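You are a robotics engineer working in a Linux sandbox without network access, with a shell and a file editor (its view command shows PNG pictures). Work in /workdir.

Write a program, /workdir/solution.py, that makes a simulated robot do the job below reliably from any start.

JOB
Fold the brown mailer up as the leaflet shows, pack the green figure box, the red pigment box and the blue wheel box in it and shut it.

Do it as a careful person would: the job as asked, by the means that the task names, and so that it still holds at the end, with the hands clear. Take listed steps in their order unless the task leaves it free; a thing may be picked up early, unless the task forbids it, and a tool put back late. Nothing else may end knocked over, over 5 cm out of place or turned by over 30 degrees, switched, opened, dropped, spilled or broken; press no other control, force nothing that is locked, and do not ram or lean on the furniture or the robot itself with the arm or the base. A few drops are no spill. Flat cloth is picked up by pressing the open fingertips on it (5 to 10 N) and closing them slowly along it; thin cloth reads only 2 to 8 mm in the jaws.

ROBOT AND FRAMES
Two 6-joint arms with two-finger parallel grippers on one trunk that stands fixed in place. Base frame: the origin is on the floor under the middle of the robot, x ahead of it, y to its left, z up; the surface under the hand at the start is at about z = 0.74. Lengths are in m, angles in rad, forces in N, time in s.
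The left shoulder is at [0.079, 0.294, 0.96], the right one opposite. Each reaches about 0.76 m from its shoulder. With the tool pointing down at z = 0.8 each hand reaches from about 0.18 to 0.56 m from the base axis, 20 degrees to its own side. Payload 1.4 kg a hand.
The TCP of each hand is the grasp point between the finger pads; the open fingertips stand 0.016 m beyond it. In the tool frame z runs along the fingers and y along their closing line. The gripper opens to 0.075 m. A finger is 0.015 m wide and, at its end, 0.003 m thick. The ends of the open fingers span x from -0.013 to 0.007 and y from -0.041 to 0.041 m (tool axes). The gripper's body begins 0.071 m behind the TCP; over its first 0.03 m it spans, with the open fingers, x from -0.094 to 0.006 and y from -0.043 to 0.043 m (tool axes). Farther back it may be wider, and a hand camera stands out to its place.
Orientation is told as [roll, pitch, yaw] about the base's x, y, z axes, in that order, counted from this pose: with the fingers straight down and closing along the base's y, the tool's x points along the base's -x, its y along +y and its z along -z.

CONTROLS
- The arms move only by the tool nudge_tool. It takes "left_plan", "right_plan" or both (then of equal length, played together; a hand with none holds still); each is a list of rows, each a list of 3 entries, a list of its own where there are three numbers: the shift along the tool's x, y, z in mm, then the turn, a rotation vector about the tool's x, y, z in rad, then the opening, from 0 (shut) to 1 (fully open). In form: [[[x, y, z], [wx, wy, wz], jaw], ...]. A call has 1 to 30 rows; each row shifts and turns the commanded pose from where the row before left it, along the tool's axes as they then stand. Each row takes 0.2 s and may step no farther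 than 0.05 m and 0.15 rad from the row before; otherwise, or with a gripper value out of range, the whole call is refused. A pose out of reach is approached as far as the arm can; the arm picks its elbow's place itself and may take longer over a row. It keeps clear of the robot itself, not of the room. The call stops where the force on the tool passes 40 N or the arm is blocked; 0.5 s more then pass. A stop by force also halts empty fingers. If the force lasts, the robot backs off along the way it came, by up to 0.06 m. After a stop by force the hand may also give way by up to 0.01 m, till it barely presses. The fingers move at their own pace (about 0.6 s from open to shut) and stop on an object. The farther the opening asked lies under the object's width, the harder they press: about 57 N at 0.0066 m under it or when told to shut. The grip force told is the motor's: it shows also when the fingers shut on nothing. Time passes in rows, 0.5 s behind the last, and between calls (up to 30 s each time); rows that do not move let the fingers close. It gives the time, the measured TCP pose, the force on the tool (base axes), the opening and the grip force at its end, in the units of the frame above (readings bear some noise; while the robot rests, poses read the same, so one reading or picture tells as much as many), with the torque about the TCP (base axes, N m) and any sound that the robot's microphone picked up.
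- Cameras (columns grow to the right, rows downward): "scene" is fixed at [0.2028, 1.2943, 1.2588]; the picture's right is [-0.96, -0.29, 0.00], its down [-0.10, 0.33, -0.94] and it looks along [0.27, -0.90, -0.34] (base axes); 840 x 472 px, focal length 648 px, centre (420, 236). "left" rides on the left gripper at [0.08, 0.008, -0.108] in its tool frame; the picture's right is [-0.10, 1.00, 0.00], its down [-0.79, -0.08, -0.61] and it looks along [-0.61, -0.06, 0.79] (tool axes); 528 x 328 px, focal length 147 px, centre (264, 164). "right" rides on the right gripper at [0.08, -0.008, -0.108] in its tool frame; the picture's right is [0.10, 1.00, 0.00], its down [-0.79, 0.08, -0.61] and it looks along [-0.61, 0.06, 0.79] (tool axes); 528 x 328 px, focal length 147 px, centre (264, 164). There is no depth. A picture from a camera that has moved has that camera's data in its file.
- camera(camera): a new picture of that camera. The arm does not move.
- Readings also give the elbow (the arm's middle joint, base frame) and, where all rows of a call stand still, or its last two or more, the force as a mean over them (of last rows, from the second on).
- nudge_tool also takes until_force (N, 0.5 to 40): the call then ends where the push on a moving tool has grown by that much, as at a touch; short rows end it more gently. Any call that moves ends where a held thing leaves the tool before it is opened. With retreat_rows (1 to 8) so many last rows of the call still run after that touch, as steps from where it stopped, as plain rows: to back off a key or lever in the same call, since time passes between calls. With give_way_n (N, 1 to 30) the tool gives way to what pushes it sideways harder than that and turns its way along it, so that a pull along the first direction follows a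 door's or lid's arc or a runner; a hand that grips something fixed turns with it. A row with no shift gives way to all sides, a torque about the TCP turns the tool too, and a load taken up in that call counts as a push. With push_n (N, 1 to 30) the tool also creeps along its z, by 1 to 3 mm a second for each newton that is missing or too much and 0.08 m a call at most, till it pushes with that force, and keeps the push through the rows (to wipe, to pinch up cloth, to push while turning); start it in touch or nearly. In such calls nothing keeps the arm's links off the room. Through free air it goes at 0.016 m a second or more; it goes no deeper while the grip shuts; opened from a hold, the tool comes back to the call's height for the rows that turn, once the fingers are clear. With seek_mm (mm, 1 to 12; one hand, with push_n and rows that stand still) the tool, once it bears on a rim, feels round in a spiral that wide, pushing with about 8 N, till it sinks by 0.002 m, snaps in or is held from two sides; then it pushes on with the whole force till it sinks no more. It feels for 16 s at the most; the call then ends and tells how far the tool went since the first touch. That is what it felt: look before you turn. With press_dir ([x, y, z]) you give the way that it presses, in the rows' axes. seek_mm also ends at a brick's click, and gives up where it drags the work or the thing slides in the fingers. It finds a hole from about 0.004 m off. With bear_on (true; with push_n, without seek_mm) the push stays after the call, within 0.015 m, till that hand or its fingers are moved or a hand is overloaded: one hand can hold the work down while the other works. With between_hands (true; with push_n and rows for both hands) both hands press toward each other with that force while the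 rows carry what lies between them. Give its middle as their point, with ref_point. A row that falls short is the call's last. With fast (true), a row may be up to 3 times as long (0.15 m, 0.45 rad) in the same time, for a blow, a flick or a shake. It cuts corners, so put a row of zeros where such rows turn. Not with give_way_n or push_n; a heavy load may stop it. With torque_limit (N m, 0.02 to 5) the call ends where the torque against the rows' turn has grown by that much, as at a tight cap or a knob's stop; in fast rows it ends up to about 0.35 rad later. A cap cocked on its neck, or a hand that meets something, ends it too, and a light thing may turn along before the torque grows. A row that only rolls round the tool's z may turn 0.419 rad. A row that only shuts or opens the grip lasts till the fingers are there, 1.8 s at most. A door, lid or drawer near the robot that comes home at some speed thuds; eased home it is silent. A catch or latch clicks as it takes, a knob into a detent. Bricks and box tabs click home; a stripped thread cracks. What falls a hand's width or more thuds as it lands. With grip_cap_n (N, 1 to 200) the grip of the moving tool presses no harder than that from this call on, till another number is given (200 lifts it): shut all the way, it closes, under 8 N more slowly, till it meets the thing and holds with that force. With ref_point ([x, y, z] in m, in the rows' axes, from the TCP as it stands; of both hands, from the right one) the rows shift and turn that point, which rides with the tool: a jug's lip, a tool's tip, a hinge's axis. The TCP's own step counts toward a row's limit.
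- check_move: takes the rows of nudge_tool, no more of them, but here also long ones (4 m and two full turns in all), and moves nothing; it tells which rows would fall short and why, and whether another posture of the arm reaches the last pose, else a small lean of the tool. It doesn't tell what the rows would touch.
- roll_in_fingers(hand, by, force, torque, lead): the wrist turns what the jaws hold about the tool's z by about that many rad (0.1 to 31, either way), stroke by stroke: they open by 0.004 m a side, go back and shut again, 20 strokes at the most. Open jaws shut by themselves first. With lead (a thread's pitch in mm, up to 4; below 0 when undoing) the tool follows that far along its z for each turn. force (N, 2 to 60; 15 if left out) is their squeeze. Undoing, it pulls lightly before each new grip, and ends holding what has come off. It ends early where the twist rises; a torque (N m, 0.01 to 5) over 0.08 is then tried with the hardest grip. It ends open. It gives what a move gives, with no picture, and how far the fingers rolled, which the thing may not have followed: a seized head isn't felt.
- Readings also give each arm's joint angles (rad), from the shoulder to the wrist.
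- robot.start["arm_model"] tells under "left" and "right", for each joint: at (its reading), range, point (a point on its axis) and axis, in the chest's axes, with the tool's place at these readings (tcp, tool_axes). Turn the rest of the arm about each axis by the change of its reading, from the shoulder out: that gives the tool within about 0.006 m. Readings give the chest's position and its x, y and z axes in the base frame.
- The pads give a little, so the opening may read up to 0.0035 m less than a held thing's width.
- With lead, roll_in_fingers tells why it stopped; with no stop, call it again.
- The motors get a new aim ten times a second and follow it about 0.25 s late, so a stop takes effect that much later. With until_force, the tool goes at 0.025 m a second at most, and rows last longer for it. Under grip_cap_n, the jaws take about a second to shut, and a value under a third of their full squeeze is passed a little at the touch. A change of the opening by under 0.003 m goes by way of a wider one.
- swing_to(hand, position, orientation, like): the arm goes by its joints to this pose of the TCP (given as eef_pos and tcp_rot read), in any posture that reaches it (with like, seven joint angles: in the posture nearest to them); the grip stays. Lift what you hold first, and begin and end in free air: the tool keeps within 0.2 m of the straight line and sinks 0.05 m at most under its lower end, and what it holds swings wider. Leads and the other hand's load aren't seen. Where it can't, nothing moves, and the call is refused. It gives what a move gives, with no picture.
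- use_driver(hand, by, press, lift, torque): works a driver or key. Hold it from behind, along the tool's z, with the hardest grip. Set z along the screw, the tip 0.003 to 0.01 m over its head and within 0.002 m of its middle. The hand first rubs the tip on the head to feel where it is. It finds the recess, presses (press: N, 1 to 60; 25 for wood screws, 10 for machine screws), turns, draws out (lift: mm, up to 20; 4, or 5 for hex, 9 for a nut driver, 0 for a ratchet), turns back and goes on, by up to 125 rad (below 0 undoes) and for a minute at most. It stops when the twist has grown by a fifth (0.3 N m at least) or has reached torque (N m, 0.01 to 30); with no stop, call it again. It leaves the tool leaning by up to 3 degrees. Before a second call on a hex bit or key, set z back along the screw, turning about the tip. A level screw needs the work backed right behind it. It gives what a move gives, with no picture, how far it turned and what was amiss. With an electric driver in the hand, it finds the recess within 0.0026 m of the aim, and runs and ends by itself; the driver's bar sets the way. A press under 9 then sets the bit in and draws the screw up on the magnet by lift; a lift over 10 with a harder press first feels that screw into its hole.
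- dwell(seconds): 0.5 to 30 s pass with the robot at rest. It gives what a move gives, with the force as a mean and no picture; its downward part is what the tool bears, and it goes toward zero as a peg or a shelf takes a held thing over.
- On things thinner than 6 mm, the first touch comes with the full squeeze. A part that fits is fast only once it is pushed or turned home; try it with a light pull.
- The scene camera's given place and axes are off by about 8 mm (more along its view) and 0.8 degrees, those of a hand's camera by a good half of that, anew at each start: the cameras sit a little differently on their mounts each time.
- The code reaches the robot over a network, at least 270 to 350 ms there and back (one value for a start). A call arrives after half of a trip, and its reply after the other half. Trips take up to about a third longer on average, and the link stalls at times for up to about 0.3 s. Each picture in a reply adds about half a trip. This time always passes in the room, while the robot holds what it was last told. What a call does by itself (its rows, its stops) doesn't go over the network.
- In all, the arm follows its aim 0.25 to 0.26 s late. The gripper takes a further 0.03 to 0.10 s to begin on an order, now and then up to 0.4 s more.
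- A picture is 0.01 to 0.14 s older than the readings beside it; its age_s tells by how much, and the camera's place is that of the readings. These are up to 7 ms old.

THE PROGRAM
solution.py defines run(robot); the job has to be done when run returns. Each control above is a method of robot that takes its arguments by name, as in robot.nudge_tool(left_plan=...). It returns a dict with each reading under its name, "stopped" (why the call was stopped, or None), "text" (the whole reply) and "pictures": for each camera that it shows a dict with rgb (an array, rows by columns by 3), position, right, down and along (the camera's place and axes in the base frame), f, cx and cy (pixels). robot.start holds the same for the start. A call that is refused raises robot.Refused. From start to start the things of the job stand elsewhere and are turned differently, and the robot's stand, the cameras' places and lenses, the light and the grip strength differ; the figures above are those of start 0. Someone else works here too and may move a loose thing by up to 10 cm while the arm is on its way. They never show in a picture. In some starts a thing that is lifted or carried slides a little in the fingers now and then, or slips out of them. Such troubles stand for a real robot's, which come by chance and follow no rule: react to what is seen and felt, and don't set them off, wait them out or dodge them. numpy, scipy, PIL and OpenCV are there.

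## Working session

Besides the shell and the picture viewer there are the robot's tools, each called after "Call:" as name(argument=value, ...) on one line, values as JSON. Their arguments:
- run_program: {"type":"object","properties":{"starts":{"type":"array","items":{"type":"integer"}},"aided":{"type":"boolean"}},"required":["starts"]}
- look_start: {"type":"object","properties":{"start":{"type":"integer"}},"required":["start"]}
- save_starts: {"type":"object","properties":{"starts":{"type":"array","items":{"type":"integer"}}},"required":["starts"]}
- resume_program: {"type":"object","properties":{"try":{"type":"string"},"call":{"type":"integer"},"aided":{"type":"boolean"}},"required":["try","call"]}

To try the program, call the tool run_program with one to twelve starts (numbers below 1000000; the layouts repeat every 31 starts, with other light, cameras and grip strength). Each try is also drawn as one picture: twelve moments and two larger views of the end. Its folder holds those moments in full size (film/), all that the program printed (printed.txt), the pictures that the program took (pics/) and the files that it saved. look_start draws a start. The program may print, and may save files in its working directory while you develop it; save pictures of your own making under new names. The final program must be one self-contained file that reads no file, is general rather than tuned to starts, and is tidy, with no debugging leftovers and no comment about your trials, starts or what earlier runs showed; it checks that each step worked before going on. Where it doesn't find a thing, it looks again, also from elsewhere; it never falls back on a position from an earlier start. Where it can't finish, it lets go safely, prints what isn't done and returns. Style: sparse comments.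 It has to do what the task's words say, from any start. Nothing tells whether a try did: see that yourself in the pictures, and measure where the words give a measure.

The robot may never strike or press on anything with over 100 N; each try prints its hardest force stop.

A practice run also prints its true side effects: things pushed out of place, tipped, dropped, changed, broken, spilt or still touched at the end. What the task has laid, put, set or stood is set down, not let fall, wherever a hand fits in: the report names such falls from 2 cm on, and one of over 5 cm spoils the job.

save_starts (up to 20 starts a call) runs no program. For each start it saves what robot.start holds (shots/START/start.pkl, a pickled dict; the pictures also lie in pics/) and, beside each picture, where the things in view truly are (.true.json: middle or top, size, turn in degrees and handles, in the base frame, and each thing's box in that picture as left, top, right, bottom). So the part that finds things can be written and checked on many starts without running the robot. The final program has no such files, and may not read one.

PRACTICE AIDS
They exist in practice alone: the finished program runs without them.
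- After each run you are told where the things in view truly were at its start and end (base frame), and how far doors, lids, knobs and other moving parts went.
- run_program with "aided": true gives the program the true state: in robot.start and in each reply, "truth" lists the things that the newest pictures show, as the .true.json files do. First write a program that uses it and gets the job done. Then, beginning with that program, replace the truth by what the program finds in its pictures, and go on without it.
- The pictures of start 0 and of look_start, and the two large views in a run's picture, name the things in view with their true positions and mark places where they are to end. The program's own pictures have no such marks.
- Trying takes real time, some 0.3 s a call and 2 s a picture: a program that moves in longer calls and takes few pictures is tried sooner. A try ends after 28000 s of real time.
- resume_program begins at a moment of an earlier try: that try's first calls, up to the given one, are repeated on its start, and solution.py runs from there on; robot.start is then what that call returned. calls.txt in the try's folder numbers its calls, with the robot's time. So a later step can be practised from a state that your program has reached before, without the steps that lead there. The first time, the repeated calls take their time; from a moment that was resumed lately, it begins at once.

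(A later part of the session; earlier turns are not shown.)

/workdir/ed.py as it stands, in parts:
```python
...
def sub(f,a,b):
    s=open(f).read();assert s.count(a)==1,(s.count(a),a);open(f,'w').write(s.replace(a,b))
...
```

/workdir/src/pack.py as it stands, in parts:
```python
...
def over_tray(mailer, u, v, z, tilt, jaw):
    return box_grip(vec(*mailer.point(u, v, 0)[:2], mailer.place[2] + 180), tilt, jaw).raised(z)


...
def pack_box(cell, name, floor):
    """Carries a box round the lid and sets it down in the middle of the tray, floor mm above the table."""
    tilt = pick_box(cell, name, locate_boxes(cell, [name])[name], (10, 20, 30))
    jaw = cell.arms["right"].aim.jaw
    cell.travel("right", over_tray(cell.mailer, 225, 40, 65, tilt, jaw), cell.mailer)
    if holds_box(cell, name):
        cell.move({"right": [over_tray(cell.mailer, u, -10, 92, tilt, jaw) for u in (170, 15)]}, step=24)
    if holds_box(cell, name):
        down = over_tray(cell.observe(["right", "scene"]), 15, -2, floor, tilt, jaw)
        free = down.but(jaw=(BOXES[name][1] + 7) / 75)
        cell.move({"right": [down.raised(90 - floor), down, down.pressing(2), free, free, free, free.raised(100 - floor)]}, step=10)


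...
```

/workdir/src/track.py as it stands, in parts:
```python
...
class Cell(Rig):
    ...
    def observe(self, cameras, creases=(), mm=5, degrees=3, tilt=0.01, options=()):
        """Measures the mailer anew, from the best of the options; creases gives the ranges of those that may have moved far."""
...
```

```bash
cd /workdir && cat ed.py && python - <<'E'
from ed import *
sub('pack','''        down = over_tray(cell.observe(["right", "scene"]), 15, -2, floor, tilt, jaw)
''','''        # The box may hide too much of the tray for a new measurement; then the last one stands.
        with suppress(Trouble):
            cell.observe(["right", "left", "scene"])
        down = over_tray(cell.mailer, 15, -2, floor, tilt, jaw)
''')
E
./x 'chain(c,0,10,tries=2)'
```

```text
import re
def sub(f,a,b):
    s=open(f).read();assert s.count(a)==1,(s.count(a),a);open(f,'w').write(s.replace(a,b))
def fn(f,name,text):
    """replace (or append) a top-level function"""
    s=open(f).read();m=re.search(rf'^def {name}\(.*?(?=^\S|\Z)',s[0:],re.S|re.M) if f'def {name}(' in s else None
    if m:
        i=m.start();j=re.search(r'\n\n\n(?=\S)|\Z',s[i:]).start()+i;s=s[:i]+text.strip('\n')+(s[j:] or '\n') if text else s[:i]+s[j+3:]
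    else: s=s.rstrip('\n')+'\n\n\n'+text.strip('\n')+'\n'
    open(f,'w').write(s)
def put(f,text):
    for t in re.split(r'\n\n\n(?=def )',text.strip('\n')): fn(f,re.match(r'def (\w+)',t)[1],t)Traceback (most recent call last):
  File "<stdin>", line 2, in <module>
  File "/workdir/ed.py", line 3, in sub
    s=open(f).read();assert s.count(a)==1,(s.count(a),a);open(f,'w').write(s.replace(a,b))
      ~~~~^^^
FileNotFoundError: [Errno 2] No such file or directory: 'pack'
```

Call:
run_program(starts=[124,125,129,123], aided=true)

```text
start 124: the program ran to its end; ended at 1006 s after 439 calls; force stops 0; side effects: none; picture: runs/121_start124/film.png
truly, at the start (base frame, m): brown mailer middle [0.447, 0.229, 0.741], turned -88.0 degrees; green figure box middle [0.452, -0.269, 0.748], turned 14.0 degrees; brown mailer inside top [0.451, 0.229, 0.743], turned -88.0 degrees; red pigment box middle [0.625, 0.008, 0.748], turned -155.0 degrees; blue wheel box middle [0.608, -0.127, 0.748], turned -157.0 degrees; brown mailer right front ear middle [0.355, 0.098, 0.741], turned to -0.0 degrees (shut 90.0, open 0.0); brown mailer front wall middle [0.349, 0.226, 0.741], turned to 0.0 degrees (shut 90.0, open 0.0); brown mailer right inner wall middle [0.455, 0.01, 0.741], turned to 0.0 degrees (shut 90.0, open 0.0); brown mailer right wall top middle [0.454, 0.049, 0.741], turned to 0.0 degrees (shut 90.0, open 0.0); brown mailer right outer wall middle [0.452, 0.089, 0.741], turned to 0.0 degrees (shut 90.0, open 0.0); brown mailer left front ear middle [0.346, 0.353, 0.741], turned to -0.0 degrees (shut 90.0, open 0.0); brown mailer right back ear middle [0.548, 0.105, 0.741], turned to 0.0 degrees (shut 90.0, open 0.0); brown mailer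 back wall middle [0.545, 0.233, 0.741], turned to -0.0 degrees (shut 90.0, open 0.0); brown mailer left outer wall middle [0.442, 0.369, 0.741], turned to 0.0 degrees (shut 90.0, open 0.0); brown mailer left wall top middle [0.441, 0.409, 0.741], turned to 0.0 degrees (shut 90.0, open 0.0); brown mailer left back ear middle [0.539, 0.36, 0.741], turned to 0.0 degrees (shut 90.0, open 0.0)
truly, at the end (base frame, m): brown mailer middle [0.406, -0.017, 0.741], turned -111.0 degrees; green figure box middle [0.397, -0.03, 0.751], turned 69.0 degrees; brown mailer inside top [0.41, -0.018, 0.743], turned -111.0 degrees; red pigment box middle [0.561, -0.322, 0.748], turned 180.0 degrees; blue wheel box middle [0.455, -0.322, 0.748], turned 180.0 degrees; brown mailer right lid wing middle [0.456, -0.163, 0.866], turned to 11.8 degrees (shut 90.0, open 0.0); brown mailer right wall top middle [0.37, -0.11, 0.815], turned to 89.0 degrees (shut 90.0, open 0.0); brown mailer right back ear middle [0.405, -0.123, 0.779], turned to 89.5 degrees (shut 90.0, open 0.0); brown mailer right outer wall middle [0.369, -0.113, 0.778], turned to 89.6 degrees (shut 90.0, open 0.0); brown mailer right inner wall middle [0.372, -0.107, 0.779], turned to 90.4 degrees (shut 90.0, open 0.0); brown mailer right front ear middle [0.335, -0.097, 0.779], turned to 89.5 degrees (shut 90.0, open 0.0); brown mailer tuck flap middle [0.553, -0.073, 0.938], turned to 0.1 degrees (shut 90.0, open 0.0); brown mailer lid middle [0.503, -0.053, 0.863], turned to -30.0 degrees (shut 90.0, open 0.0); brown mailer left wall top middle [0.442, 0.077, 0.815], turned to 86.7 degrees (shut 90.0, open 0.0); brown mailer back wall middle [0.467, -0.04, 0.778], turned to 84.4 degrees (shut 90.0, open 0.0); brown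 mailer left front ear middle [0.407, 0.09, 0.779], turned to 89.5 degrees (shut 90.0, open 0.0)
truly, parts that move: brown mailer right front ear turns from 90 (shut) to 0 (open) degrees: -0 at the start, -0 to 166.4 on the way, 89.5 at the end; brown mailer front wall turns from 90 (shut) to 0 (open) degrees: 0 at the start, 0 to 89.4 on the way, 84.3 at the end; brown mailer right inner wall turns from 90 (shut) to 0 (open) degrees: 0 at the start, 0 to 109.2 on the way, 90.4 at the end; brown mailer right wall top turns from 90 (shut) to 0 (open) degrees: 0 at the start, -0.3 to 98.9 on the way, 89 at the end; brown mailer right outer wall turns from 90 (shut) to 0 (open) degrees: 0 at the start, 0 to 90.1 on the way, 89.6 at the end; brown mailer left front ear turns from 90 (shut) to 0 (open) degrees: -0 at the start, -0 to 169.2 on the way, 89.5 at the end; brown mailer right back ear turns from 90 (shut) to 0 (open) degrees: 0 at the start, -28.4 to 166.7 on the way, 89.5 at the end; brown mailer back wall turns from 90 (shut) to 0 (open) degrees: -0 at the start, -0.1 to 148.3 on the way, 84.4 at the end

start 125: the program ran to its end; ended at 1380 s after 615 calls; force stops 0; side effects: none; picture: runs/121_start125/film.png
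truly, at the start (base frame, m): brown mailer middle [0.431, 0.276, 0.741], turned -57.0 degrees; green figure box middle [0.294, -0.232, 0.748], turned 125.0 degrees; brown mailer inside top [0.434, 0.278, 0.743], turned -57.0 degrees; red pigment box middle [0.395, -0.161, 0.748], turned 93.0 degrees; blue wheel box middle [0.492, -0.067, 0.748], turned -57.0 degrees; brown mailer front wall middle [0.348, 0.223, 0.741], turned to 0.0 degrees (shut 90.0, open 0.0); brown mailer left front ear middle [0.281, 0.331, 0.741], turned to -0.0 degrees (shut 90.0, open 0.0); brown mailer right front ear middle [0.418, 0.116, 0.741], turned to -0.0 degrees (shut 90.0, open 0.0); brown mailer left outer wall middle [0.355, 0.394, 0.741], turned to 0.0 degrees (shut 90.0, open 0.0); brown mailer right outer wall middle [0.506, 0.158, 0.741], turned to 0.0 degrees (shut 90.0, open 0.0); brown mailer left wall top middle [0.334, 0.427, 0.741], turned to 0.0 degrees (shut 90.0, open 0.0); brown mailer back wall middle [0.513, 0.329, 0.741], turned to -0.0 degrees (shut 90.0, open 0.0); brown mailer right wall top middle [0.527, 0.124, 0.741], turned to 0.0 degrees (shut 90.0, open 0.0); brown mailer left inner wall middle [0.313, 0.46, 0.741], turned to 0.0 degrees (shut 90.0, open 0.0); brown mailer left back ear middle [0.444, 0.435, 0.741], turned to 0.0 degrees (shut 90.0, open 0.0); brown mailer right back ear middle [0.581, 0.22, 0.741], turned to 0.0 degrees (shut 90.0, open 0.0)
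truly, at the end (base frame, m): brown mailer middle [0.401, -0.002, 0.741], turned -54.0 degrees; green figure box middle [0.399, -0.014, 0.751], turned -54.0 degrees; red pigment box middle [0.399, -0.018, 0.767], turned 126.0 degrees; blue wheel box middle [0.4, -0.018, 0.783], turned 125.0 degrees; brown mailer right lid wing middle [0.472, -0.066, 0.866], turned to 87.1 degrees (shut 90.0, open 0.0); brown mailer tuck flap middle [0.4, -0.003, 0.925], turned to 85.8 degrees (shut 90.0, open 0.0); brown mailer left lid wing middle [0.361, 0.084, 0.866], turned to 87.4 degrees (shut 90.0, open 0.0); brown mailer right wall top middle [0.46, -0.083, 0.815], turned to 89.0 degrees (shut 90.0, open 0.0); brown mailer right outer wall middle [0.462, -0.085, 0.778], turned to 89.6 degrees (shut 90.0, open 0.0); brown mailer right inner wall middle [0.458, -0.08, 0.779], turned to 90.5 degrees (shut 90.0, open 0.0); brown mailer left wall top middle [0.341, 0.078, 0.815], turned to 87.2 degrees (shut 90.0, open 0.0); brown mailer front wall middle [0.348, -0.041, 0.778], turned to 84.2 degrees (shut 90.0, open 0.0); brown mailer lid middle [0.438, 0.025, 0.873], turned to 13.1 degrees (shut 90.0, open 0.0); brown mailer left outer wall middle [0.339, 0.081, 0.778], turned to 89.6 degrees (shut 90.0, open 0.0); brown mailer left inner wall middle [0.344, 0.075, 0.779], turned to 92.3 degrees (shut 90.0, open 0.0); brown mailer back wall middle [0.45, 0.034, 0.778], turned to 91.0 degrees (shut 90.0, open 0.0)
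truly, parts that move: brown mailer front wall turns from 90 (shut) to 0 (open) degrees: 0 at the start, -0.1 to 88.9 on the way, 84.2 at the end; brown mailer left front ear turns from 90 (shut) to 0 (open) degrees: -0 at the start, -0 to 164.7 on the way, 89.5 at the end; brown mailer right front ear turns from 90 (shut) to 0 (open) degrees: -0 at the start, -0 to 169.7 on the way, 89.6 at the end; brown mailer left outer wall turns from 90 (shut) to 0 (open) degrees: 0 at the start, 0 to 90.3 on the way, 89.6 at the end; brown mailer right outer wall turns from 90 (shut) to 0 (open) degrees: 0 at the start, -0.1 to 89.8 on the way, 89.6 at the end; brown mailer left wall top turns from 90 (shut) to 0 (open) degrees: 0 at the start, 0 to 90.8 on the way, 87.2 at the end; brown mailer back wall turns from 90 (shut) to 0 (open) degrees: -0 at the start, -0.1 to 147.3 on the way, 91 at the end; brown mailer right wall top turns from 90 (shut) to 0 (open) degrees: 0 at the start, 0 to 97.7 on the way, 89 at the end

start 129: the program ran to its end; ended at 1211 s after 519 calls; force stops 0; side effects: none; picture: runs/121_start129/film.png
truly, at the start (base frame, m): brown mailer middle [0.283, 0.191, 0.741], turned -79.0 degrees; green figure box middle [0.374, -0.165, 0.748], turned 175.0 degrees; brown mailer inside top [0.287, 0.192, 0.743], turned -79.0 degrees; red pigment box middle [0.354, -0.29, 0.748], turned 137.0 degrees; blue wheel box middle [0.514, -0.237, 0.748], turned 81.0 degrees; brown mailer right front ear middle [0.214, 0.047, 0.741], turned to -0.0 degrees (shut 90.0, open 0.0); brown mailer right outer wall middle [0.311, 0.054, 0.741], turned to 0.0 degrees (shut 90.0, open 0.0); brown mailer right wall top middle [0.319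, 0.015, 0.741], turned to 0.0 degrees (shut 90.0, open 0.0); brown mailer front wall middle [0.187, 0.172, 0.741], turned to 0.0 degrees (shut 90.0, open 0.0); brown mailer right inner wall middle [0.327, -0.024, 0.741], turned to 0.0 degrees (shut 90.0, open 0.0); brown mailer right back ear middle [0.403, 0.085, 0.741], turned to 0.0 degrees (shut 90.0, open 0.0); brown mailer back wall middle [0.379, 0.211, 0.741], turned to -0.0 degrees (shut 90.0, open 0.0); brown mailer left front ear middle [0.163, 0.297, 0.741], turned to -0.0 degrees (shut 90.0, open 0.0); brown mailer right lid wing middle [0.497, 0.113, 0.741], turned to 0.0 degrees (shut 90.0, open 0.0); brown mailer left outer wall middle [0.255, 0.328, 0.741], turned to 0.0 degrees (shut 90.0, open 0.0); brown mailer lid middle [0.474, 0.23, 0.741], turned to -0.0 degrees (shut 90.0, open 0.0)
truly, at the end (base frame, m): brown mailer right wall top middle [0.413, -0.094, 0.815], turned to 88.6 degrees (shut 90.0, open 0.0); brown mailer right outer wall middle [0.413, -0.097, 0.778], turned to 89.6 degrees (shut 90.0, open 0.0); brown mailer right lid wing middle [0.414, -0.086, 0.785], turned to 89.2 degrees (shut 90.0, open 0.0); brown mailer right inner wall middle [0.413, -0.09, 0.779], turned to 90.8 degrees (shut 90.0, open 0.0); brown mailer left wall top middle [0.413, 0.107, 0.815], turned to 87.1 degrees (shut 90.0, open 0.0); brown mailer left front ear middle [0.376, 0.106, 0.779], turned to 89.5 degrees (shut 90.0, open 0.0); brown mailer lid middle [0.413, 0.006, 0.812], turned to 91.2 degrees (shut 90.0, open 0.0); brown mailer left outer wall middle [0.413, 0.11, 0.778], turned to 89.6 degrees (shut 90.0, open 0.0); brown mailer left lid wing middle [0.414, 0.099, 0.785], turned to 89.2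 degrees (shut 90.0, open 0.0); brown mailer left inner wall middle [0.413, 0.103, 0.779], turned to 92.3 degrees (shut 90.0, open 0.0); brown mailer front wall middle [0.348, 0.006, 0.778], turned to 84.2 degrees (shut 90.0, open 0.0); brown mailer tuck flap middle [0.354, 0.006, 0.777], turned to 88.4 degrees (shut 90.0, open 0.0)
truly, parts that move: brown mailer right front ear turns from 90 (shut) to 0 (open) degrees: -0 at the start, -0 to 168.3 on the way, 89.6 at the end; brown mailer right outer wall turns from 90 (shut) to 0 (open) degrees: 0 at the start, 0 to 90 on the way, 89.6 at the end; brown mailer right wall top turns from 90 (shut) to 0 (open) degrees: 0 at the start, -0.1 to 98 on the way, 88.6 at the end; brown mailer front wall turns from 90 (shut) to 0 (open) degrees: 0 at the start, 0 to 89.9 on the way, 84.2 at the end; brown mailer right inner wall turns from 90 (shut) to 0 (open) degrees: 0 at the start, -0.1 to 109.6 on the way, 90.8 at the end; brown mailer right back ear turns from 90 (shut) to 0 (open) degrees: 0 at the start, -26.8 to 169.9 on the way, 89.6 at the end; brown mailer back wall turns from 90 (shut) to 0 (open) degrees: -0 at the start, -0.1 to 147.6 on the way, 91 at the end; brown mailer left front ear turns from 90 (shut) to 0 (open) degrees: -0 at the start, -0 to 168.7 on the way, 89.5 at the end

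start 123: the program ran to its end; ended at 433 s after 194 calls; force stops 0; side effects: none; picture: runs/121_start123/film.png
truly, at the start (base frame, m): brown mailer middle [0.393, 0.214, 0.741], turned -72.0 degrees; green figure box middle [0.341, -0.248, 0.748], turned -20.0 degrees; brown mailer inside top [0.397, 0.215, 0.743], turned -72.0 degrees; red pigment box middle [0.307, -0.045, 0.748], turned 180.0 degrees; blue wheel box middle [0.535, -0.087, 0.748], turned -172.0 degrees; brown mailer front wall middle [0.3, 0.184, 0.741], turned to 0.0 degrees (shut 90.0, open 0.0); brown mailer right front ear middle [0.34, 0.063, 0.741], turned to -0.0 degrees (shut 90.0, open 0.0); brown mailer left front ear middle [0.262, 0.306, 0.741], turned to -0.0 degrees (shut 90.0, open 0.0); brown mailer right outer wall middle [0.436, 0.081, 0.741], turned to 0.0 degrees (shut 90.0, open 0.0); brown mailer left outer wall middle [0.351, 0.347, 0.741], turned to 0.0 degrees (shut 90.0, open 0.0); brown mailer right wall top middle [0.448, 0.043, 0.741], turned to 0.0 degrees (shut 90.0, open 0.0); brown mailer back wall middle [0.487, 0.244, 0.741], turned to -0.0 degrees (shut 90.0, open 0.0); brown mailer left wall top middle [0.339, 0.385, 0.741], turned to 0.0 degrees (shut 90.0, open 0.0); brown mailer right inner wall middle [0.46, 0.005, 0.741], turned to 0.0 degrees (shut 90.0, open 0.0); brown mailer right back ear middle [0.524, 0.122, 0.741], turned to 0.0 degrees (shut 90.0, open 0.0); brown mailer left back ear middle [0.446, 0.365, 0.741], turned to 0.0 degrees (shut 90.0, open 0.0)
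truly, at the end (base frame, m): brown mailer middle [0.329, 0.081, 0.741], turned -122.0 degrees; green figure box middle [0.306, -0.323, 0.748], turned 0.0 degrees; brown mailer inside top [0.332, 0.079, 0.743], turned -122.0 degrees; red pigment box middle [0.424, -0.322, 0.748], turned 180.0 degrees; blue wheel box middle [0.529, -0.32, 0.748], turned 180.0 degrees; brown mailer right lid wing middle [0.396, -0.101, 0.809], turned to 21.6 degrees (shut 90.0, open 0.0); brown mailer left front ear middle [0.316, 0.24, 0.742], turned to 0.1 degrees (shut 90.0, open 0.0); brown mailer tuck flap middle [0.505, -0.031, 0.885], turned to -0.9 degrees (shut 90.0, open 0.0); brown mailer left wall top middle [0.426, 0.232, 0.742], turned to 0.3 degrees (shut 90.0, open 0.0); brown mailer left inner wall middle [0.447, 0.266, 0.742], turned to -0.1 degrees (shut 90.0, open 0.0); brown mailer left outer wall middle [0.404, 0.199, 0.742], turned to 0.0 degrees (shut 90.0, open 0.0); brown mailer right back ear middle [0.342, -0.079, 0.747], turned to 0.2 degrees (shut 90.0, open 0.0); brown mailer right inner wall middle [0.211, -0.104, 0.742], turned to 0.0 degrees (shut 90.0, open 0.0); brown mailer lid middle [0.466, -0.007, 0.804], turned to 52.4 degrees (shut 90.0, open 0.0); brown mailer right wall top middle [0.232, -0.071, 0.742], turned to 0.2 degrees (shut 90.0, open 0.0); brown mailer front wall middle [0.246, 0.133, 0.742], turned to 0.1 degrees (shut 90.0, open 0.0)
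truly, parts that move: brown mailer front wall turns from 90 (shut) to 0 (open) degrees: 0 at the start, 0 to 0.1 on the way, 0.1 at the end; brown mailer right front ear turns from 90 (shut) to 0 (open) degrees: -0 at the start, -0 to -0 on the way, 0 at the end; brown mailer left front ear turns from 90 (shut) to 0 (open) degrees: -0 at the start, -0 to 0.1 on the way, 0.1 at the end; brown mailer right outer wall turns from 90 (shut) to 0 (open) degrees: 0 at the start, 0 to 0.1 on the way, 0 at the end; brown mailer left outer wall turns from 90 (shut) to 0 (open) degrees: 0 at the start, 0 to 0.1 on the way, 0 at the end; brown mailer right wall top turns from 90 (shut) to 0 (open) degrees: 0 at the start, 0 to 0.3 on the way, 0.2 at the end; brown mailer back wall turns from 90 (shut) to 0 (open) degrees: -0 at the start, -0.1 to 8.4 on the way, 8.4 at the end; brown mailer left wall top turns from 90 (shut) to 0 (open) degrees: 0 at the start, 0 to 0.5 on the way, 0.3 at the end
```

```bash
cd /workdir && python - <<'E'
from ed import *
sub('src/pack.py','''        down = over_tray(cell.observe(["right", "scene"]), 15, -2, floor, tilt, jaw)
''','''        # The box may hide too much of the tray for a new measurement; then the last one stands.
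        with suppress(Trouble):
            cell.observe(["right", "left", "scene"])
        down = over_tray(cell.mailer, 15, -2, floor, tilt, jaw)
''')
E
sed -n '/^== 9/,$p' runs/121_start125/log.txt; echo; sed -n '/^== 9/,$p' runs/121_start129/log.txt; echo; sed -n '/^== 2/,$p' runs/121_start123/log.txt | tail -70
```

```text
== 9 540 t1233.3
 est-true -5.6,5.0,0.7 l-6 rwt-7 riw+7 s0.73
turn_tuck_un R-1,-53,166 e-1,6,6 F-1,1,1 l:38 tf:68
turn_tuck_un L-1,64,87 e-1,5,2 F-1,3,4 bw:88 l:34 tf:71 GRE:421,-11,751,-93,0
turn_tuck_un L0,55,83 e0,-3,-3 F1,4,2 R1,-67,139 e1,-11,-8 F0,-0,2 bw:91 l:36 tf:87 M:421,-4,-90,0 GRE:413,-11,751,-91,0 RED:411,-14,767,89,0 BLU:412,-16,783,88,0
turn_tuck_un L0,55,83 e0,-3,-3 F-0,4,2 R-0,-48,142 e-0,3,3 F2,-2,3 l:27 tf:104
turn_tuck_un L0,55,83 e0,-3,-3 F0,3,2 R-0,-44,136 e-0,2,3 F2,-1,4 tf:112
turn_tuck_un L0,55,83 e0,-3,-3 F0,4,2 R-0,-44,129 e-0,-2,-1 F1,-2,3 l:32 tf:116
 est-true -5.6,3.0,0.4 tf-43 llw-5 lwt-5 liw+5 rwt-7 riw+7 s0.58
turn_tuck_un L-2,57,79 e-2,-1,-6 F-0,3,2 R-3,-41,133 e-3,1,4 F0,-1,2 l:29 M:412,-3,-88,0 GRE:405,-11,751,-89,0 RED:404,-15,767,91,0 BLU:405,-16,783,90,0
turn_tuck_un L-2,57,79 e-2,-1,-6 F-1,5,3 R-1,-42,131 e-1,-1,2 F0,-1,3 
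 est-true -4.8,1.0,0.1 tf-22 llw-6 lwt-5 liw+5 rwt-7 riw+7 s0.55
turn_tuck_un L-3,57,79 e-3,-2,-6 F0,4,2 R2,-44,123 e2,-4,-5 F-1,-1,2 tf:118 M:404,-5,-86,0 GRE:398,-14,751,-87,0 RED:396,-17,767,93,0 BLU:397,-18,783,92,0
turn_tuck_un L-3,57,79 e-3,-2,-6 F0,5,2 R2,-39,127 e2,-0,-0 F1,-1,1 l:26
 est-true -5.2,1.7,0.7 tf-80 lwt-5 liw+5 rwt-7 s0.57
TROUBLE 564 the tuck flap did not bend under tuck_in turn_tuck_under
## t 404,-5,-86 bw:91 l:26 tf:120
release L-38,63,127 e-1,-3,-5 F-1,-1,-0 tf:120
release R16,-72,165 e-1,3,3 F-1,2,-0 l:10 tf:72
== take_stock 568 t1291.7
 est-true -7.9,6.1,0.5 lwt-5 rwt-7 riw+7 s0.72
 est-true -6.7,3.3,1.1 lwt-5 liw+5 rlw-5 rwt-7 s0.66
 est-true -9.1,4.4,0.3 lwt-5 rwt-7 riw+7 s0.71
 est-true -8.4,4.6,0.4 lwt-5 rwt-7 riw+7 s0.70
turn_tuck_un R-1,-51,145 e-1,2,3 F0,0,1 l:30 tf:90
turn_tuck_un L-2,60,82 e-2,2,-4 F1,3,1 l:27 tf:97 M:396,-4,-84,0 GRE:390,-13,751,-85,0 RED:388,-17,767,95,0 BLU:390,-18,783,94,0
turn_tuck_un L-2,51,80 e-2,-7,-6 F0,3,1 R1,-60,144 e1,-4,-3 F-0,-0,1 tf:99 M:386,-4,-84,0 GRE:380,-14,751,-85,0 RED:379,-17,767,96,0 BLU:380,-18,783,95,0
turn_tuck_un L-2,51,79 e-2,-7,-6 F0,4,3 R-1,-50,139 e-1,0,1 F1,-1,3 l:23 tf:110
turn_tuck_un L-2,51,79 e-2,-7,-6 F0,4,2 R-1,-45,134 e-1,1,1 F1,-1,2 tf:118
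turn_tuck_un L-2,51,79 e-2,-7,-6 F1,4,2 R-2,-42,129 e-2,-0,-0 F-0,-1,3 tf:122
 est-true -5.8,2.4,0.7 lwt-5 liw+5 rwt-7 riw+7 s0.60
tuck_in L-2,41,86 e-2,-13,-7 F-0,2,0 R0,-40,135 e0,-2,-2 F-0,-1,1 l:18 tf:125 M:363,-7,-79,0 GRE:358,-18,751,-80,0 RED:357,-21,767,101,0 BLU:358,-22,783,100,0
tuck_in L0,34,97 e0,-9,-3 F0,3,1 R0,-46,120 e0,0,-0 F1,-1,2 l:28 tf:130
tuck_in L1,25,103 e1,-5,-0 F1,4,2 R2,-54,99 e2,-2,-4 F-0,-0,2 l:38
tuck_in L2,16,105 e2,-2,3 F0,4,4 R1,-54,84 e1,1,0 F1,-1,3 l:47 tf:134
 est-true -7.7,1.1,1.1 l+6 tf-28 lwt-5 liw+5 rlw-7 rwt-7 riw+7 s0.58
 TXT right hand out of reach, approached as far as the arm can: row 1 (row 1: the arm would meet the robot's body; short by 0.009 m and 0.035 rad)
 TXT right hand out of reach, approached as far as the arm can: row 1 (row 1: the arm would meet the robot's body; short by 0.008 m and 0.017 rad)
 TXT right hand out of reach, approached as far as the arm can: row 1 (row 1: the arm would meet the robot's body; short by 0.008 m and 0.017 rad)
 TXT right hand out of reach, approached as far as the arm can: row 1 (row 1: the arm would meet the robot's body; short by 0.008 m and 0.017 rad)
tuck_in L1,28,100 e0,0,0 F0,5,5 R-3,-29,84 e0,0,0 F2,-1,2 tf:144 M:352,-9,-78,0 GRE:346,-20,751,-79,0 RED:345,-24,767,102,0 BLU:347,-25,783,101,0
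tuck_in L1,28,100 e0,0,0 F0,5,5 R-3,-29,84 e0,0,0 F2,-1,2 
tuck_in L1,28,100 e0,0,0 F0,5,5 R-3,-29,84 e0,0,0 F2,-1,2 
tuck_in L1,28,100 e0,0,0 F0,5,5 R-3,-29,84 e0,0,0 F2,-1,2 
TROUBLE 606 an arm fell short tuck_in
## t 352,-9,-78 l:48 tf:144
release L-50,0,127 e-12,-26,-19 F2,1,0 l:44 M:346,-8,-76,0 GRE:341,-19,751,-76,0 RED:340,-23,767,105,0 BLU:342,-23,783,104,0
let_go L-300,57,244 e-2,-12,4 F-1,-1,-1 l:18 tf:108 M:352,-6,-73,0 GRE:346,-17,751,-74,0 RED:345,-20,767,107,0 BLU:346,-21,783,106,0
 TXT right hand out of reach, approached as far as the arm can: row 4 (row 4: the arm would meet the robot's body; short by 0.013 m and 0.0 rad)
 TXT right hand out of reach, approached as far as the arm can: row 1 (row 1: the arm would meet the robot's body; short by 0.012 m and 0.0 rad)
 TXT right hand out of reach, approached as far as the arm can: row 1 (row 1: the arm would meet the robot's body; short by 0.013 m and 0.0 rad)
 TXT right hand out of reach, approached as far as the arm can: row 1 (row 1: the arm would meet the robot's body; short by 0.013 m and 0.0 rad)
release L-298,68,241 e0,0,0 F0,1,-0 R-3,-28,83 e0,0,0 F-0,-1,2 
release L-298,68,241 e0,0,0 F0,1,-0 R-3,-28,83 e0,0,0 F-0,-1,2 
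release L-298,68,241 e0,0,0 F0,1,-0 R-3,-28,83 e0,0,0 F-0,-1,2 
release R-3,-28,83 e0,0,0 F-0,-1,2 
let_go R212,-45,238 e2,-4,-2 F-0,-1,-0 l:13 tf:86 M:401,-2,-54,0 GRE:399,-14,751,-54,0 RED:399,-18,767,126,0 BLU:400,-18,783,125,0
## 9 401,-2,-54 l:13 tf:86
## FAILED
== end 615 t1379.5

== 9 487 t1141.1
 est-true 4.1,-5.0,-0.9 l-6 rwt-7 riw+7 s0.72
turn_tuck_un R-0,-55,162 e-0,4,3 F-1,1,1 l:41 tf:69
turn_tuck_un L0,66,90 e0,7,4 F0,5,5 
turn_tuck_un L0,58,86 e0,-0,0 F0,4,2 R0,-65,141 e0,-9,-6 F0,-1,2 bw:91 l:37 lwt:87 tf:86 M:416,5,-91,0 GRE:410,-5,751,-91,0 RED:408,-5,767,-92,0 BLU:408,-8,783,89,0
turn_tuck_un L0,59,86 e0,0,0 F-1,5,4 R1,-50,140 e1,1,2 F2,-2,3 l:31 tf:100
turn_tuck_un L0,59,86 e0,0,0 F-1,4,3 R0,-44,135 e0,2,2 F1,-2,4 tf:110
turn_tuck_un L0,59,86 e0,0,0 F-0,5,3 R-1,-43,131 e-1,-1,1 F0,-2,3 tf:114
 est-true 1.7,-3.7,-0.1 lwt-5 liw+5 rwt-7 riw+7 s0.60
tuck_in L4,55,96 e4,2,4 F0,6,3 R0,-45,124 e0,-2,-2 F1,-1,1 l:38 tf:109
tuck_in L4,43,104 e4,1,6 F0,5,3 R1,-52,110 e1,-3,-3 F1,-1,3 l:46
tuck_in L4,28,108 e4,-1,6 F-0,6,4 R1,-56,93 e1,-3,-6 F-1,-2,0 l:55
tuck_in L5,15,108 e5,-3,6 F0,4,4 R1,-58,80 e1,-2,-4 F-0,-3,0 l:62
 est-true 0.4,-5.9,-0.4 lwt-5 liw+5 rwt-7 riw+7 s0.66
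tuck_in L-2,3,79 e-2,-8,-10 F1,1,4 R1,-68,104 e1,1,2 F0,0,-0 l:91 tf:88 M:413,6,-90,0
shut_lid L-2,3,78 e-2,-7,-2 F-2,0,13 R1,-69,142 e1,1,0 F-0,-0,-1 
lift_off L1,7,117 e1,-3,-2 F-1,0,-1 
 est-true -0.7,-0.6,-1.1 llw-13 lwt-5 liw+5 rwt-7 riw+7 s0.72
 est-true 0.8,-4.6,-0.5 tf-5 llw-16 lwt-5 liw+5 rlw-12 rwt-7 riw+7 s0.74
## 9 413,6,-90 bw:91 l:91 tf:88
== 10 519 t1210.9
== end 519 t1210.9

drag L-10,57,4 e-20,-13,0 F-5,-1,9 R193,-137,4 e-2,2,0 F0,3,7 M:375,142,-103,0
drag L-4,58,5 e-19,-17,1 F-5,-2,12 R193,-140,4 e-2,-2,0 F-0,2,5 M:376,140,-104,0
drag L-4,59,4 e-18,-20,0 F-6,-5,12 R193,-140,4 e-2,-6,-0 F1,1,10 
drag L-5,62,74 e0,0,-0 F-0,1,-1 R192,-138,75 e-1,-2,1 F1,0,-2 
drag L-139,-30,5 e1,-0,1 F-1,-1,12 R73,135,3 e3,-5,-1 F2,-1,9 
drag L-129,-25,5 e1,-4,1 F-3,-3,8 R87,137,4 e-3,2,-0 F-4,0,7 M:376,134,-105,0
drag L-120,-16,5 e-1,-5,1 F-3,-4,10 R105,134,4 e-6,4,0 F-6,3,7 M:375,125,-108,0
drag L-110,-6,5 e-2,-5,1 F-2,-3,7 R126,128,4 e-5,4,-0 F-5,3,6 M:373,117,-111,0
drag L-99,3,5 e-3,-5,1 F-3,-3,7 R145,122,4 e-5,4,-0 F-4,3,6 M:372,108,-114,0
drag L-88,13,5 e-3,-5,1 F-2,-3,7 R164,115,4 e-5,4,-0 F-5,2,5 M:370,99,-117,0
drag L-76,22,5 e-5,-5,1 F-3,-2,8 R184,106,4 e-4,3,-0 F-3,2,5 M:369,91,-119,0
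drag L-73,24,5 e-6,-8,1 F-3,-4,9 R189,104,3 e-2,3,-1 F-4,2,6 M:368,88,-120,0
drag L-73,26,73 e-1,-1,-1 F1,0,-1 R187,102,73 e-0,-1,-1 F-0,0,-1 
drag L-70,-53,5 e-0,-1,1 F-1,-0,11 R71,185,3 e1,-3,-1 F-1,1,7 
drag L-65,-51,5 e2,-1,1 F-3,-3,8 R76,188,4 e-1,1,-0 F-5,1,6 
drag L-65,-50,5 e1,-1,1 F-2,-1,6 R79,188,4 e-4,2,-0 F-4,2,7 M:368,86,-121,0
drag L-63,-49,5 e1,-2,1 F-2,-4,10 R85,187,4 e-5,2,-0 F-4,2,6 
drag L-62,-49,5 e-1,-3,1 F-3,-3,8 R92,185,4 e-5,2,-0 F-6,1,6 M:367,84,-122,0
drag L-60,-47,5 e-1,-2,1 F-2,-3,7 R98,184,4 e-4,3,-0 F-4,2,6 M:366,82,-122,0
drag L-57,-45,5 e-1,-2,1 F-3,-1,7 R105,183,4 e-4,3,-0 F-5,2,5 M:365,80,-123,0
drag L-56,-44,5 e-0,-4,1 F-3,-2,7 R109,182,4 e-4,4,-0 F-4,3,6 M:365,78,-123,0
drag L-58,-42,75 e-1,0,1 F-0,-0,-1 R109,178,74 e-0,-3,-0 F-0,0,-1 
## 2 365,78,-124
== 3 152 t309.0
hold_down L-65,171,8 e1,-4,3 F0,-5,9 
hold_down L-65,169,8 e1,-6,3 F-2,-3,11 
 est-true 19.0,-5.9,0.3 s0.89
raise_wing R156,206,-0 e-3,-1,-0 F4,0,2 
raise_wing R177,207,23 e-2,-0,-0 F-1,0,-0 rlw:8 M:365,76,-123,0
raise_wing R155,205,0 e-4,-2,0 F5,-0,1 
raise_wing R178,207,39 e-1,0,-1 F-1,1,-1 rlw:26
lift_off L-64,179,40 e3,5,5 F-1,-0,0 
 est-true 19.6,-5.5,-0.3 s0.93
hold_down L44,-44,24 e-1,-6,-3 F0,1,-0 M:327,81,-124,0
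hold_down L44,-37,8 e-1,1,3 F0,-2,11 
hold_down L44,-37,8 e-1,1,3 F-1,-3,15 
hold_wing R111,202,29 e1,5,-6 F-1,6,2 g1.8 l:7 rlw:56 M:329,81,-122,0
 TXT stopped in row 29 (right hand): the held thing left the tool; the commanded pose is now the measured one
fold_back_wa L43,-35,8 e-2,3,3 F-2,-2,13 R150,-16,73 e27,-21,-21 F1,-0,1 bw:8 l:52 rlw:22
fold_back_wa R150,-16,73 e27,-21,-21 F1,-0,1 
fold_back_wa R123,106,126 e0,-0,1 F-0,-0,0 
TROUBLE 172 the right hand has no hold of the right lid wing check_hold
## t 329,81,-122 bw:8 l:52 rlw:22
release L26,-68,53 e-1,-2,-1 F-1,1,-0 
release R171,122,159 e-0,-0,3 F-1,-1,0 
== take_stock 178 t387.1
 est-true 18.3,-4.4,-0.7 l-99 tf+86 rlw-10 s0.64
 est-true 21.9,-5.2,-0.3 bw+55 tf+69 lbe-12 llw-7 rbe-9 rlw-20 s0.61
 TXT the right forearm leant on something, up to 57 N
 TXT hardest press of base, trunk or arm so far: 57 N
 TXT stopped in row 20 (right hand): the arm was blocked (forearm on something outside); the commanded pose is now the measured one
TROUBLE 188 stopped in row 20 (right hand): the arm was blocked (forearm on something outside); the co look_at_lid travel
## t 329,81,-122
 TXT the right forearm leant on something, up to 8 N
 TXT hardest press of base, trunk or arm so far: 57 N
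release L-195,-130,299 e0,1,1 F0,1,0 
 TXT the right forearm leant on something, up to 6 N
 TXT hardest press of base, trunk or arm so far: 57 N
 TXT the right forearm leant on something, up to 6 N
 TXT hardest press of base, trunk or arm so far: 57 N
 TXT the right forearm leant on something, up to 65 N
 TXT hardest press of base, trunk or arm so far: 64 N
 TXT stopped in row 8 (right hand): the arm was blocked (forearm on something outside); the commanded pose is now the measured one
release R221,14,153 e0,0,0 F-1,1,0 
 TXT the right forearm leant on something, up to 13 N
 TXT hardest press of base, trunk or arm so far: 64 N
 TXT hardest press of base, trunk or arm so far: 64 N
## 3 329,81,-122
## FAILED
== end 194 t432.8
```

```bash
cd /workdir && sed -n 1,175p src/fold.py
```

```text
HANDOVER, STATION, LEFT_STATION = vec(0.43, 0.095, -128), vec(0.442, 0.07, -94), vec(0.44, 0.01, -90)
LOCKED_SIDE = {hand: {"front wall": 84, "back wall": 88.5, f"{hand} front ear": 90, f"{hand} back ear": 90, f"{hand} outer wall": 90,
                      f"{hand} wall top": 82, f"{hand} inner wall": 97.5} for hand in HANDS}


def attitude(mailer, hand, out=0, forward=0, roll=0):
    """Fingers down, the hand leaning out to its own side and pointing forward to the lid by so many degrees."""
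    return mailer.axes @ rot("y", -SIDE[hand] * out) @ rot("x", forward) @ rot("z", 90 - SIDE[hand] * roll) @ DOWN


def finger(mailer, hand, w, v, z, out=0, forward=0, roll=0, jaw=0.0, force=NONE):
    """A pose in the mailer's axes (mm, degrees); w and out count toward the hand's own side."""
    s, R = SIDE[hand], attitude(mailer, hand, out, forward, roll)
    return within_reach(hand, Pose(mailer.point(-s * w, v, z), R, jaw, mailer.axes @ (vec(*force) * (-s, 1, 1))))


def pinch(mailer, hand, panel, w, v, heading, flip, jaw=0.0, above=0.0):
    """Fingers on both faces of a panel; heading 0 points inward, 90 toward the lid's end of the flat blank."""
    s, (c, n) = SIDE[hand], cos_sin(heading)
    z, x = vec(s * c, n, 0), flip * vec(-s * n, c, 0)
    return Pose(mailer.on(panel, -s * w, v, above), mailer.frame(panel)[1] @ np.column_stack([x, np.cross(z, x), z]), jaw)


def look_from_side(cell, hand, creases):
    cell.travel(hand, finger(cell.mailer, hand, 180, -10, 130, 28, 15), cell.mailer)
    return cell.observe([hand, "scene"], creases)


def hold_down(cell, hand, pose, push=14):
    cell.travel(hand, pose.raised(22), cell.mailer)
    cell.move({hand: [pose, pose.but(force=vec(0, 0, -push / 2))]}, step=6)
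    missing = np.clip(push - cell.arms[hand].felt[2], 0, push)
    cell.move({hand: pose.but(force=vec(0, 0, -push / 2 - 0.8 * missing))})


def lift_off(cell, hand, mm=30):
    pose = cell.arms[hand].aim
    cell.move({hand: [pose.raised(0), pose.raised(mm)]}, step=10)


def way_out(hand, pose, depth):
    """The pose drawn back along the fingers, slanted as far as the reach demands."""
    ways = [pose.but(R=pose.R @ rot("y", slant)).backed(depth) for slant in (0, 10, -10, 20, -20, 32, -32, 45, -45)]
    return max(ways, key=lambda way: min(way.margin(hand), 0.06))


def check_hold(cell, hand):
    thickness = 9 if cell.holds[hand] in cell.locked else 3
    if abs(cell.arms[hand].gap * 1000 - thickness) > 2.2:
        raise Trouble(f"the {hand} hand has no hold of the {cell.holds[hand]}")


def close_on(cell, hand, panel, pose, depth=50):
    """Slides the open jaws over a panel and shuts them."""
    cell.travel(hand, way_out(hand, pose.but(jaw=0.6), depth), cell.mailer)
    cell.holds[hand] = panel
    cell.move({hand: [pose.but(jaw=0.5)] + [pose] * 4}, step=10)
    check_hold(cell, hand)


def release(cell, hand, depth=55, jaw=0.45):
    unloaded = cell.arms[hand].aim.raised(0)
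    pose = unloaded.but(jaw=jaw)
    cell.move({hand: [unloaded, pose, pose, way_out(hand, pose, depth)]}, step=12)
    cell.holds.pop(hand, None)


def carry_to(cell, hand, panel, states, push=0.0, at=NONE):
    """Takes the mailer through these states with the hand that holds this panel, and returns the hand's poses."""
    (p, R), pose = cell.mailer.frame(panel), cell.arms[hand].aim
    frames = [state.frame(panel) for state in states]
    poses = [Pose(q + S @ R.T @ (pose.tip - p), S @ R.T @ pose.R).pressing(push, at) for q, S in frames]
    cell.move({hand: poses}, step=14)
    cell.mailer = states[-1]
    return poses


def raise_wing(cell):
    """Presses a fingertip against the edge of the right lid wing and lifts it by friction, to get a handle."""
    hold_down(cell, "left", finger(cell.mailer, "left", 66, 175, 5, 28, 25), 12)

    def on_arc(radius, angle, lean, inward=0.0, upward=0.0):
        c, s = cos_sin(angle)
        return finger(cell.mailer, "right", 92.5 + radius * c, 207, radius * s, -lean, 12,
                      force=(-inward * c - upward * s, 0, upward * c - inward * s))

    def engage(radius, lean, push):
        return [on_arc(radius, 0, lean), on_arc(radius, 0, lean, 0, -3), on_arc(66, 0, lean, 1.5, -3), on_arc(66, 0, lean, push, -3)]

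    cell.travel("right", on_arc(76, 0, 6).raised(30), cell.mailer)
    cell.observe(["right"])
    if cell.mailer.angles["right lid wing"] < 10:
        cell.move({"right": engage(76, 6, 6.5)}, step=4)
        cell.move({"right": [on_arc(66, angle, 6 + 0.6 * angle, 5.5, 1.8) for angle in range(0, 51, 10)]
                   + [on_arc(85, 45, 25), on_arc(90, 15, 0)]}, step=14)
    cell.move({"right": engage(80, -8, 5)}, step=5)
    cell.move({"right": [on_arc(60, angle, -8 + 0.3 * angle, 3 - angle / 25, 1.8) for angle in range(0, 76, 15)]
               + [on_arc(65, 30, 0), on_arc(95, 25, 0)]}, step=12)
    lift_off(cell, "left")
    cell.mailer = cell.mailer.folded({"right lid wing": 35})
    if cell.observe(["right", "scene"], {"right lid wing": (0, 70)}).angles["right lid wing"] < 22:
        raise Trouble("the lid wing did not come up")


def wing_grip(mailer, wall, lid, wing, push=0.0, twist=0.0, heading=-35, jaw=0.0):
    """The right hand on the right lid wing with back wall, lid and wing at these angles, pushing the wall forward."""
    state = mailer.folded({"back wall": wall, "lid": lid, "right lid wing": wing})
    pose = pinch(state, "right", "right lid wing", 124, 198, heading, -1, jaw)
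    return pose.but(force=state.frame("back wall")[1][:, 2] * push, moment=mailer.axes[:, 0] * twist)


def hold_wing(cell):
    mailer, panel = cell.mailer, "right lid wing"
    wall, lid, wing = (mailer.angles[name] for name in ("back wall", "lid", panel))
    if wall > 15:
        return close_on(cell, "right", panel, wing_grip(mailer, wall, lid, wing))
    near = wing_grip(mailer, 0, 0, wing, heading=0, jaw=0.45)
    cell.travel("right", near.backed(55), mailer)
    cell.holds["right"] = panel
    cell.move({"right": [near.backed(12), wing_grip(mailer, 0, 0, 50, heading=-20, jaw=0.25), wing_grip(mailer, 3, 0, 56, jaw=0.15)]
               + [wing_grip(mailer, 3, 0, 56)] * 3}, step=8)
    check_hold(cell, "right")


def fold_back_wall(cell):
    """Takes the lid by its wing and bends the back wall far past upright, so that it springs back to upright."""
    if cell.mailer.angles["back wall"] < 15 and cell.mailer.angles["right lid wing"] < 22:
        raise_wing(cell)
    mailer = cell.mailer
    hold_down(cell, "left", finger(mailer, "left", -45, -38, 5, 20, 28, 70), 13)
    hold_wing(cell)
    stages = ((20, 0, 45, 2, 0), (50, 0, 25, 2, -0.1), (90, 0, 0, 2.5, -0.12), (105, -15, -12, 7, -0.65), (120, -30, -15, 7, -0.6),
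              (135, -45, -15, 7, -0.55), (150, -60, -15, 7, -0.45), (157, -69, -15, 7, -0.35))
    cell.move({"right": [wing_grip(mailer, *stage) for stage in stages if stage[0] > mailer.angles["back wall"]]}, step=12)
    cell.mailer = mailer.folded({"back wall": 86, "lid": -40, "right lid wing": 12})
    stages = ((140, -62, -10, 5, -0.3), (110, -50, 0, 3, -0.2), (86, -40, 12))
    cell.move({"right": [wing_grip(mailer, *stage) for stage in stages]}, step=12)
    check_hold(cell, "right")
    lift_off(cell, "left", 60)


def front_grip(mailer, jaw=0.0):
    return pinch(mailer, "left", "front wall", 55, -104, 56, -1, jaw)


def fold_front_wall(cell):
    """The right hand, still on the wing, tips the blank back so that the left can take the front wall and bend it up."""
    def tipped(place, tilt, front):
        return Mailer.at(*place, cell.mailer.angles).folded({"front wall": front}).tilted("x", -tilt, (0, 61.5, 0))

    if cell.mailer.angles["front wall"] > 40:
        return
    rest(cell, ["left"])
    if not cell.holds:
        hold_wing(cell)
    options = [tipped(HANDOVER, tilt, 0).folded({"back wall": 36 + tilt, "lid": -32, "left back ear": -8, "right back ear": -8})
               for tilt in (25, 17, 9)]
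    carry_to(cell, "right", "right lid wing", options[:1])
    cell.travel("left", front_grip(cell.mailer, 0.5).backed(30).raised(115), cell.mailer)
    cell.observe(["left", "scene"], mm=10, degrees=5, tilt=5, options=options)
    close_on(cell, "left", "front wall", front_grip(cell.mailer))
    release(cell, "right")
    rest(cell, ["right"])
    carry_to(cell, "left", "front wall", [tipped(HANDOVER, 24, 10), tipped(STATION, 22, 22), tipped(STATION, 0, 58)])
    carry_to(cell, "left", "front wall", [tipped(STATION, 0, wall) for wall in (60, 85, 115, 85, 62)], push=5)
    cell.mailer = cell.mailer.folded({"back wall": 60, "lid": -30, "front wall": 55})
    check_hold(cell, "left")
    release(cell, "left")
    if look_from_side(cell, "left", {"front wall": (0, 80)}).angles["front wall"] < 40:
        raise Trouble("the front wall did not stay up")


def hold_front(cell, hand):
```

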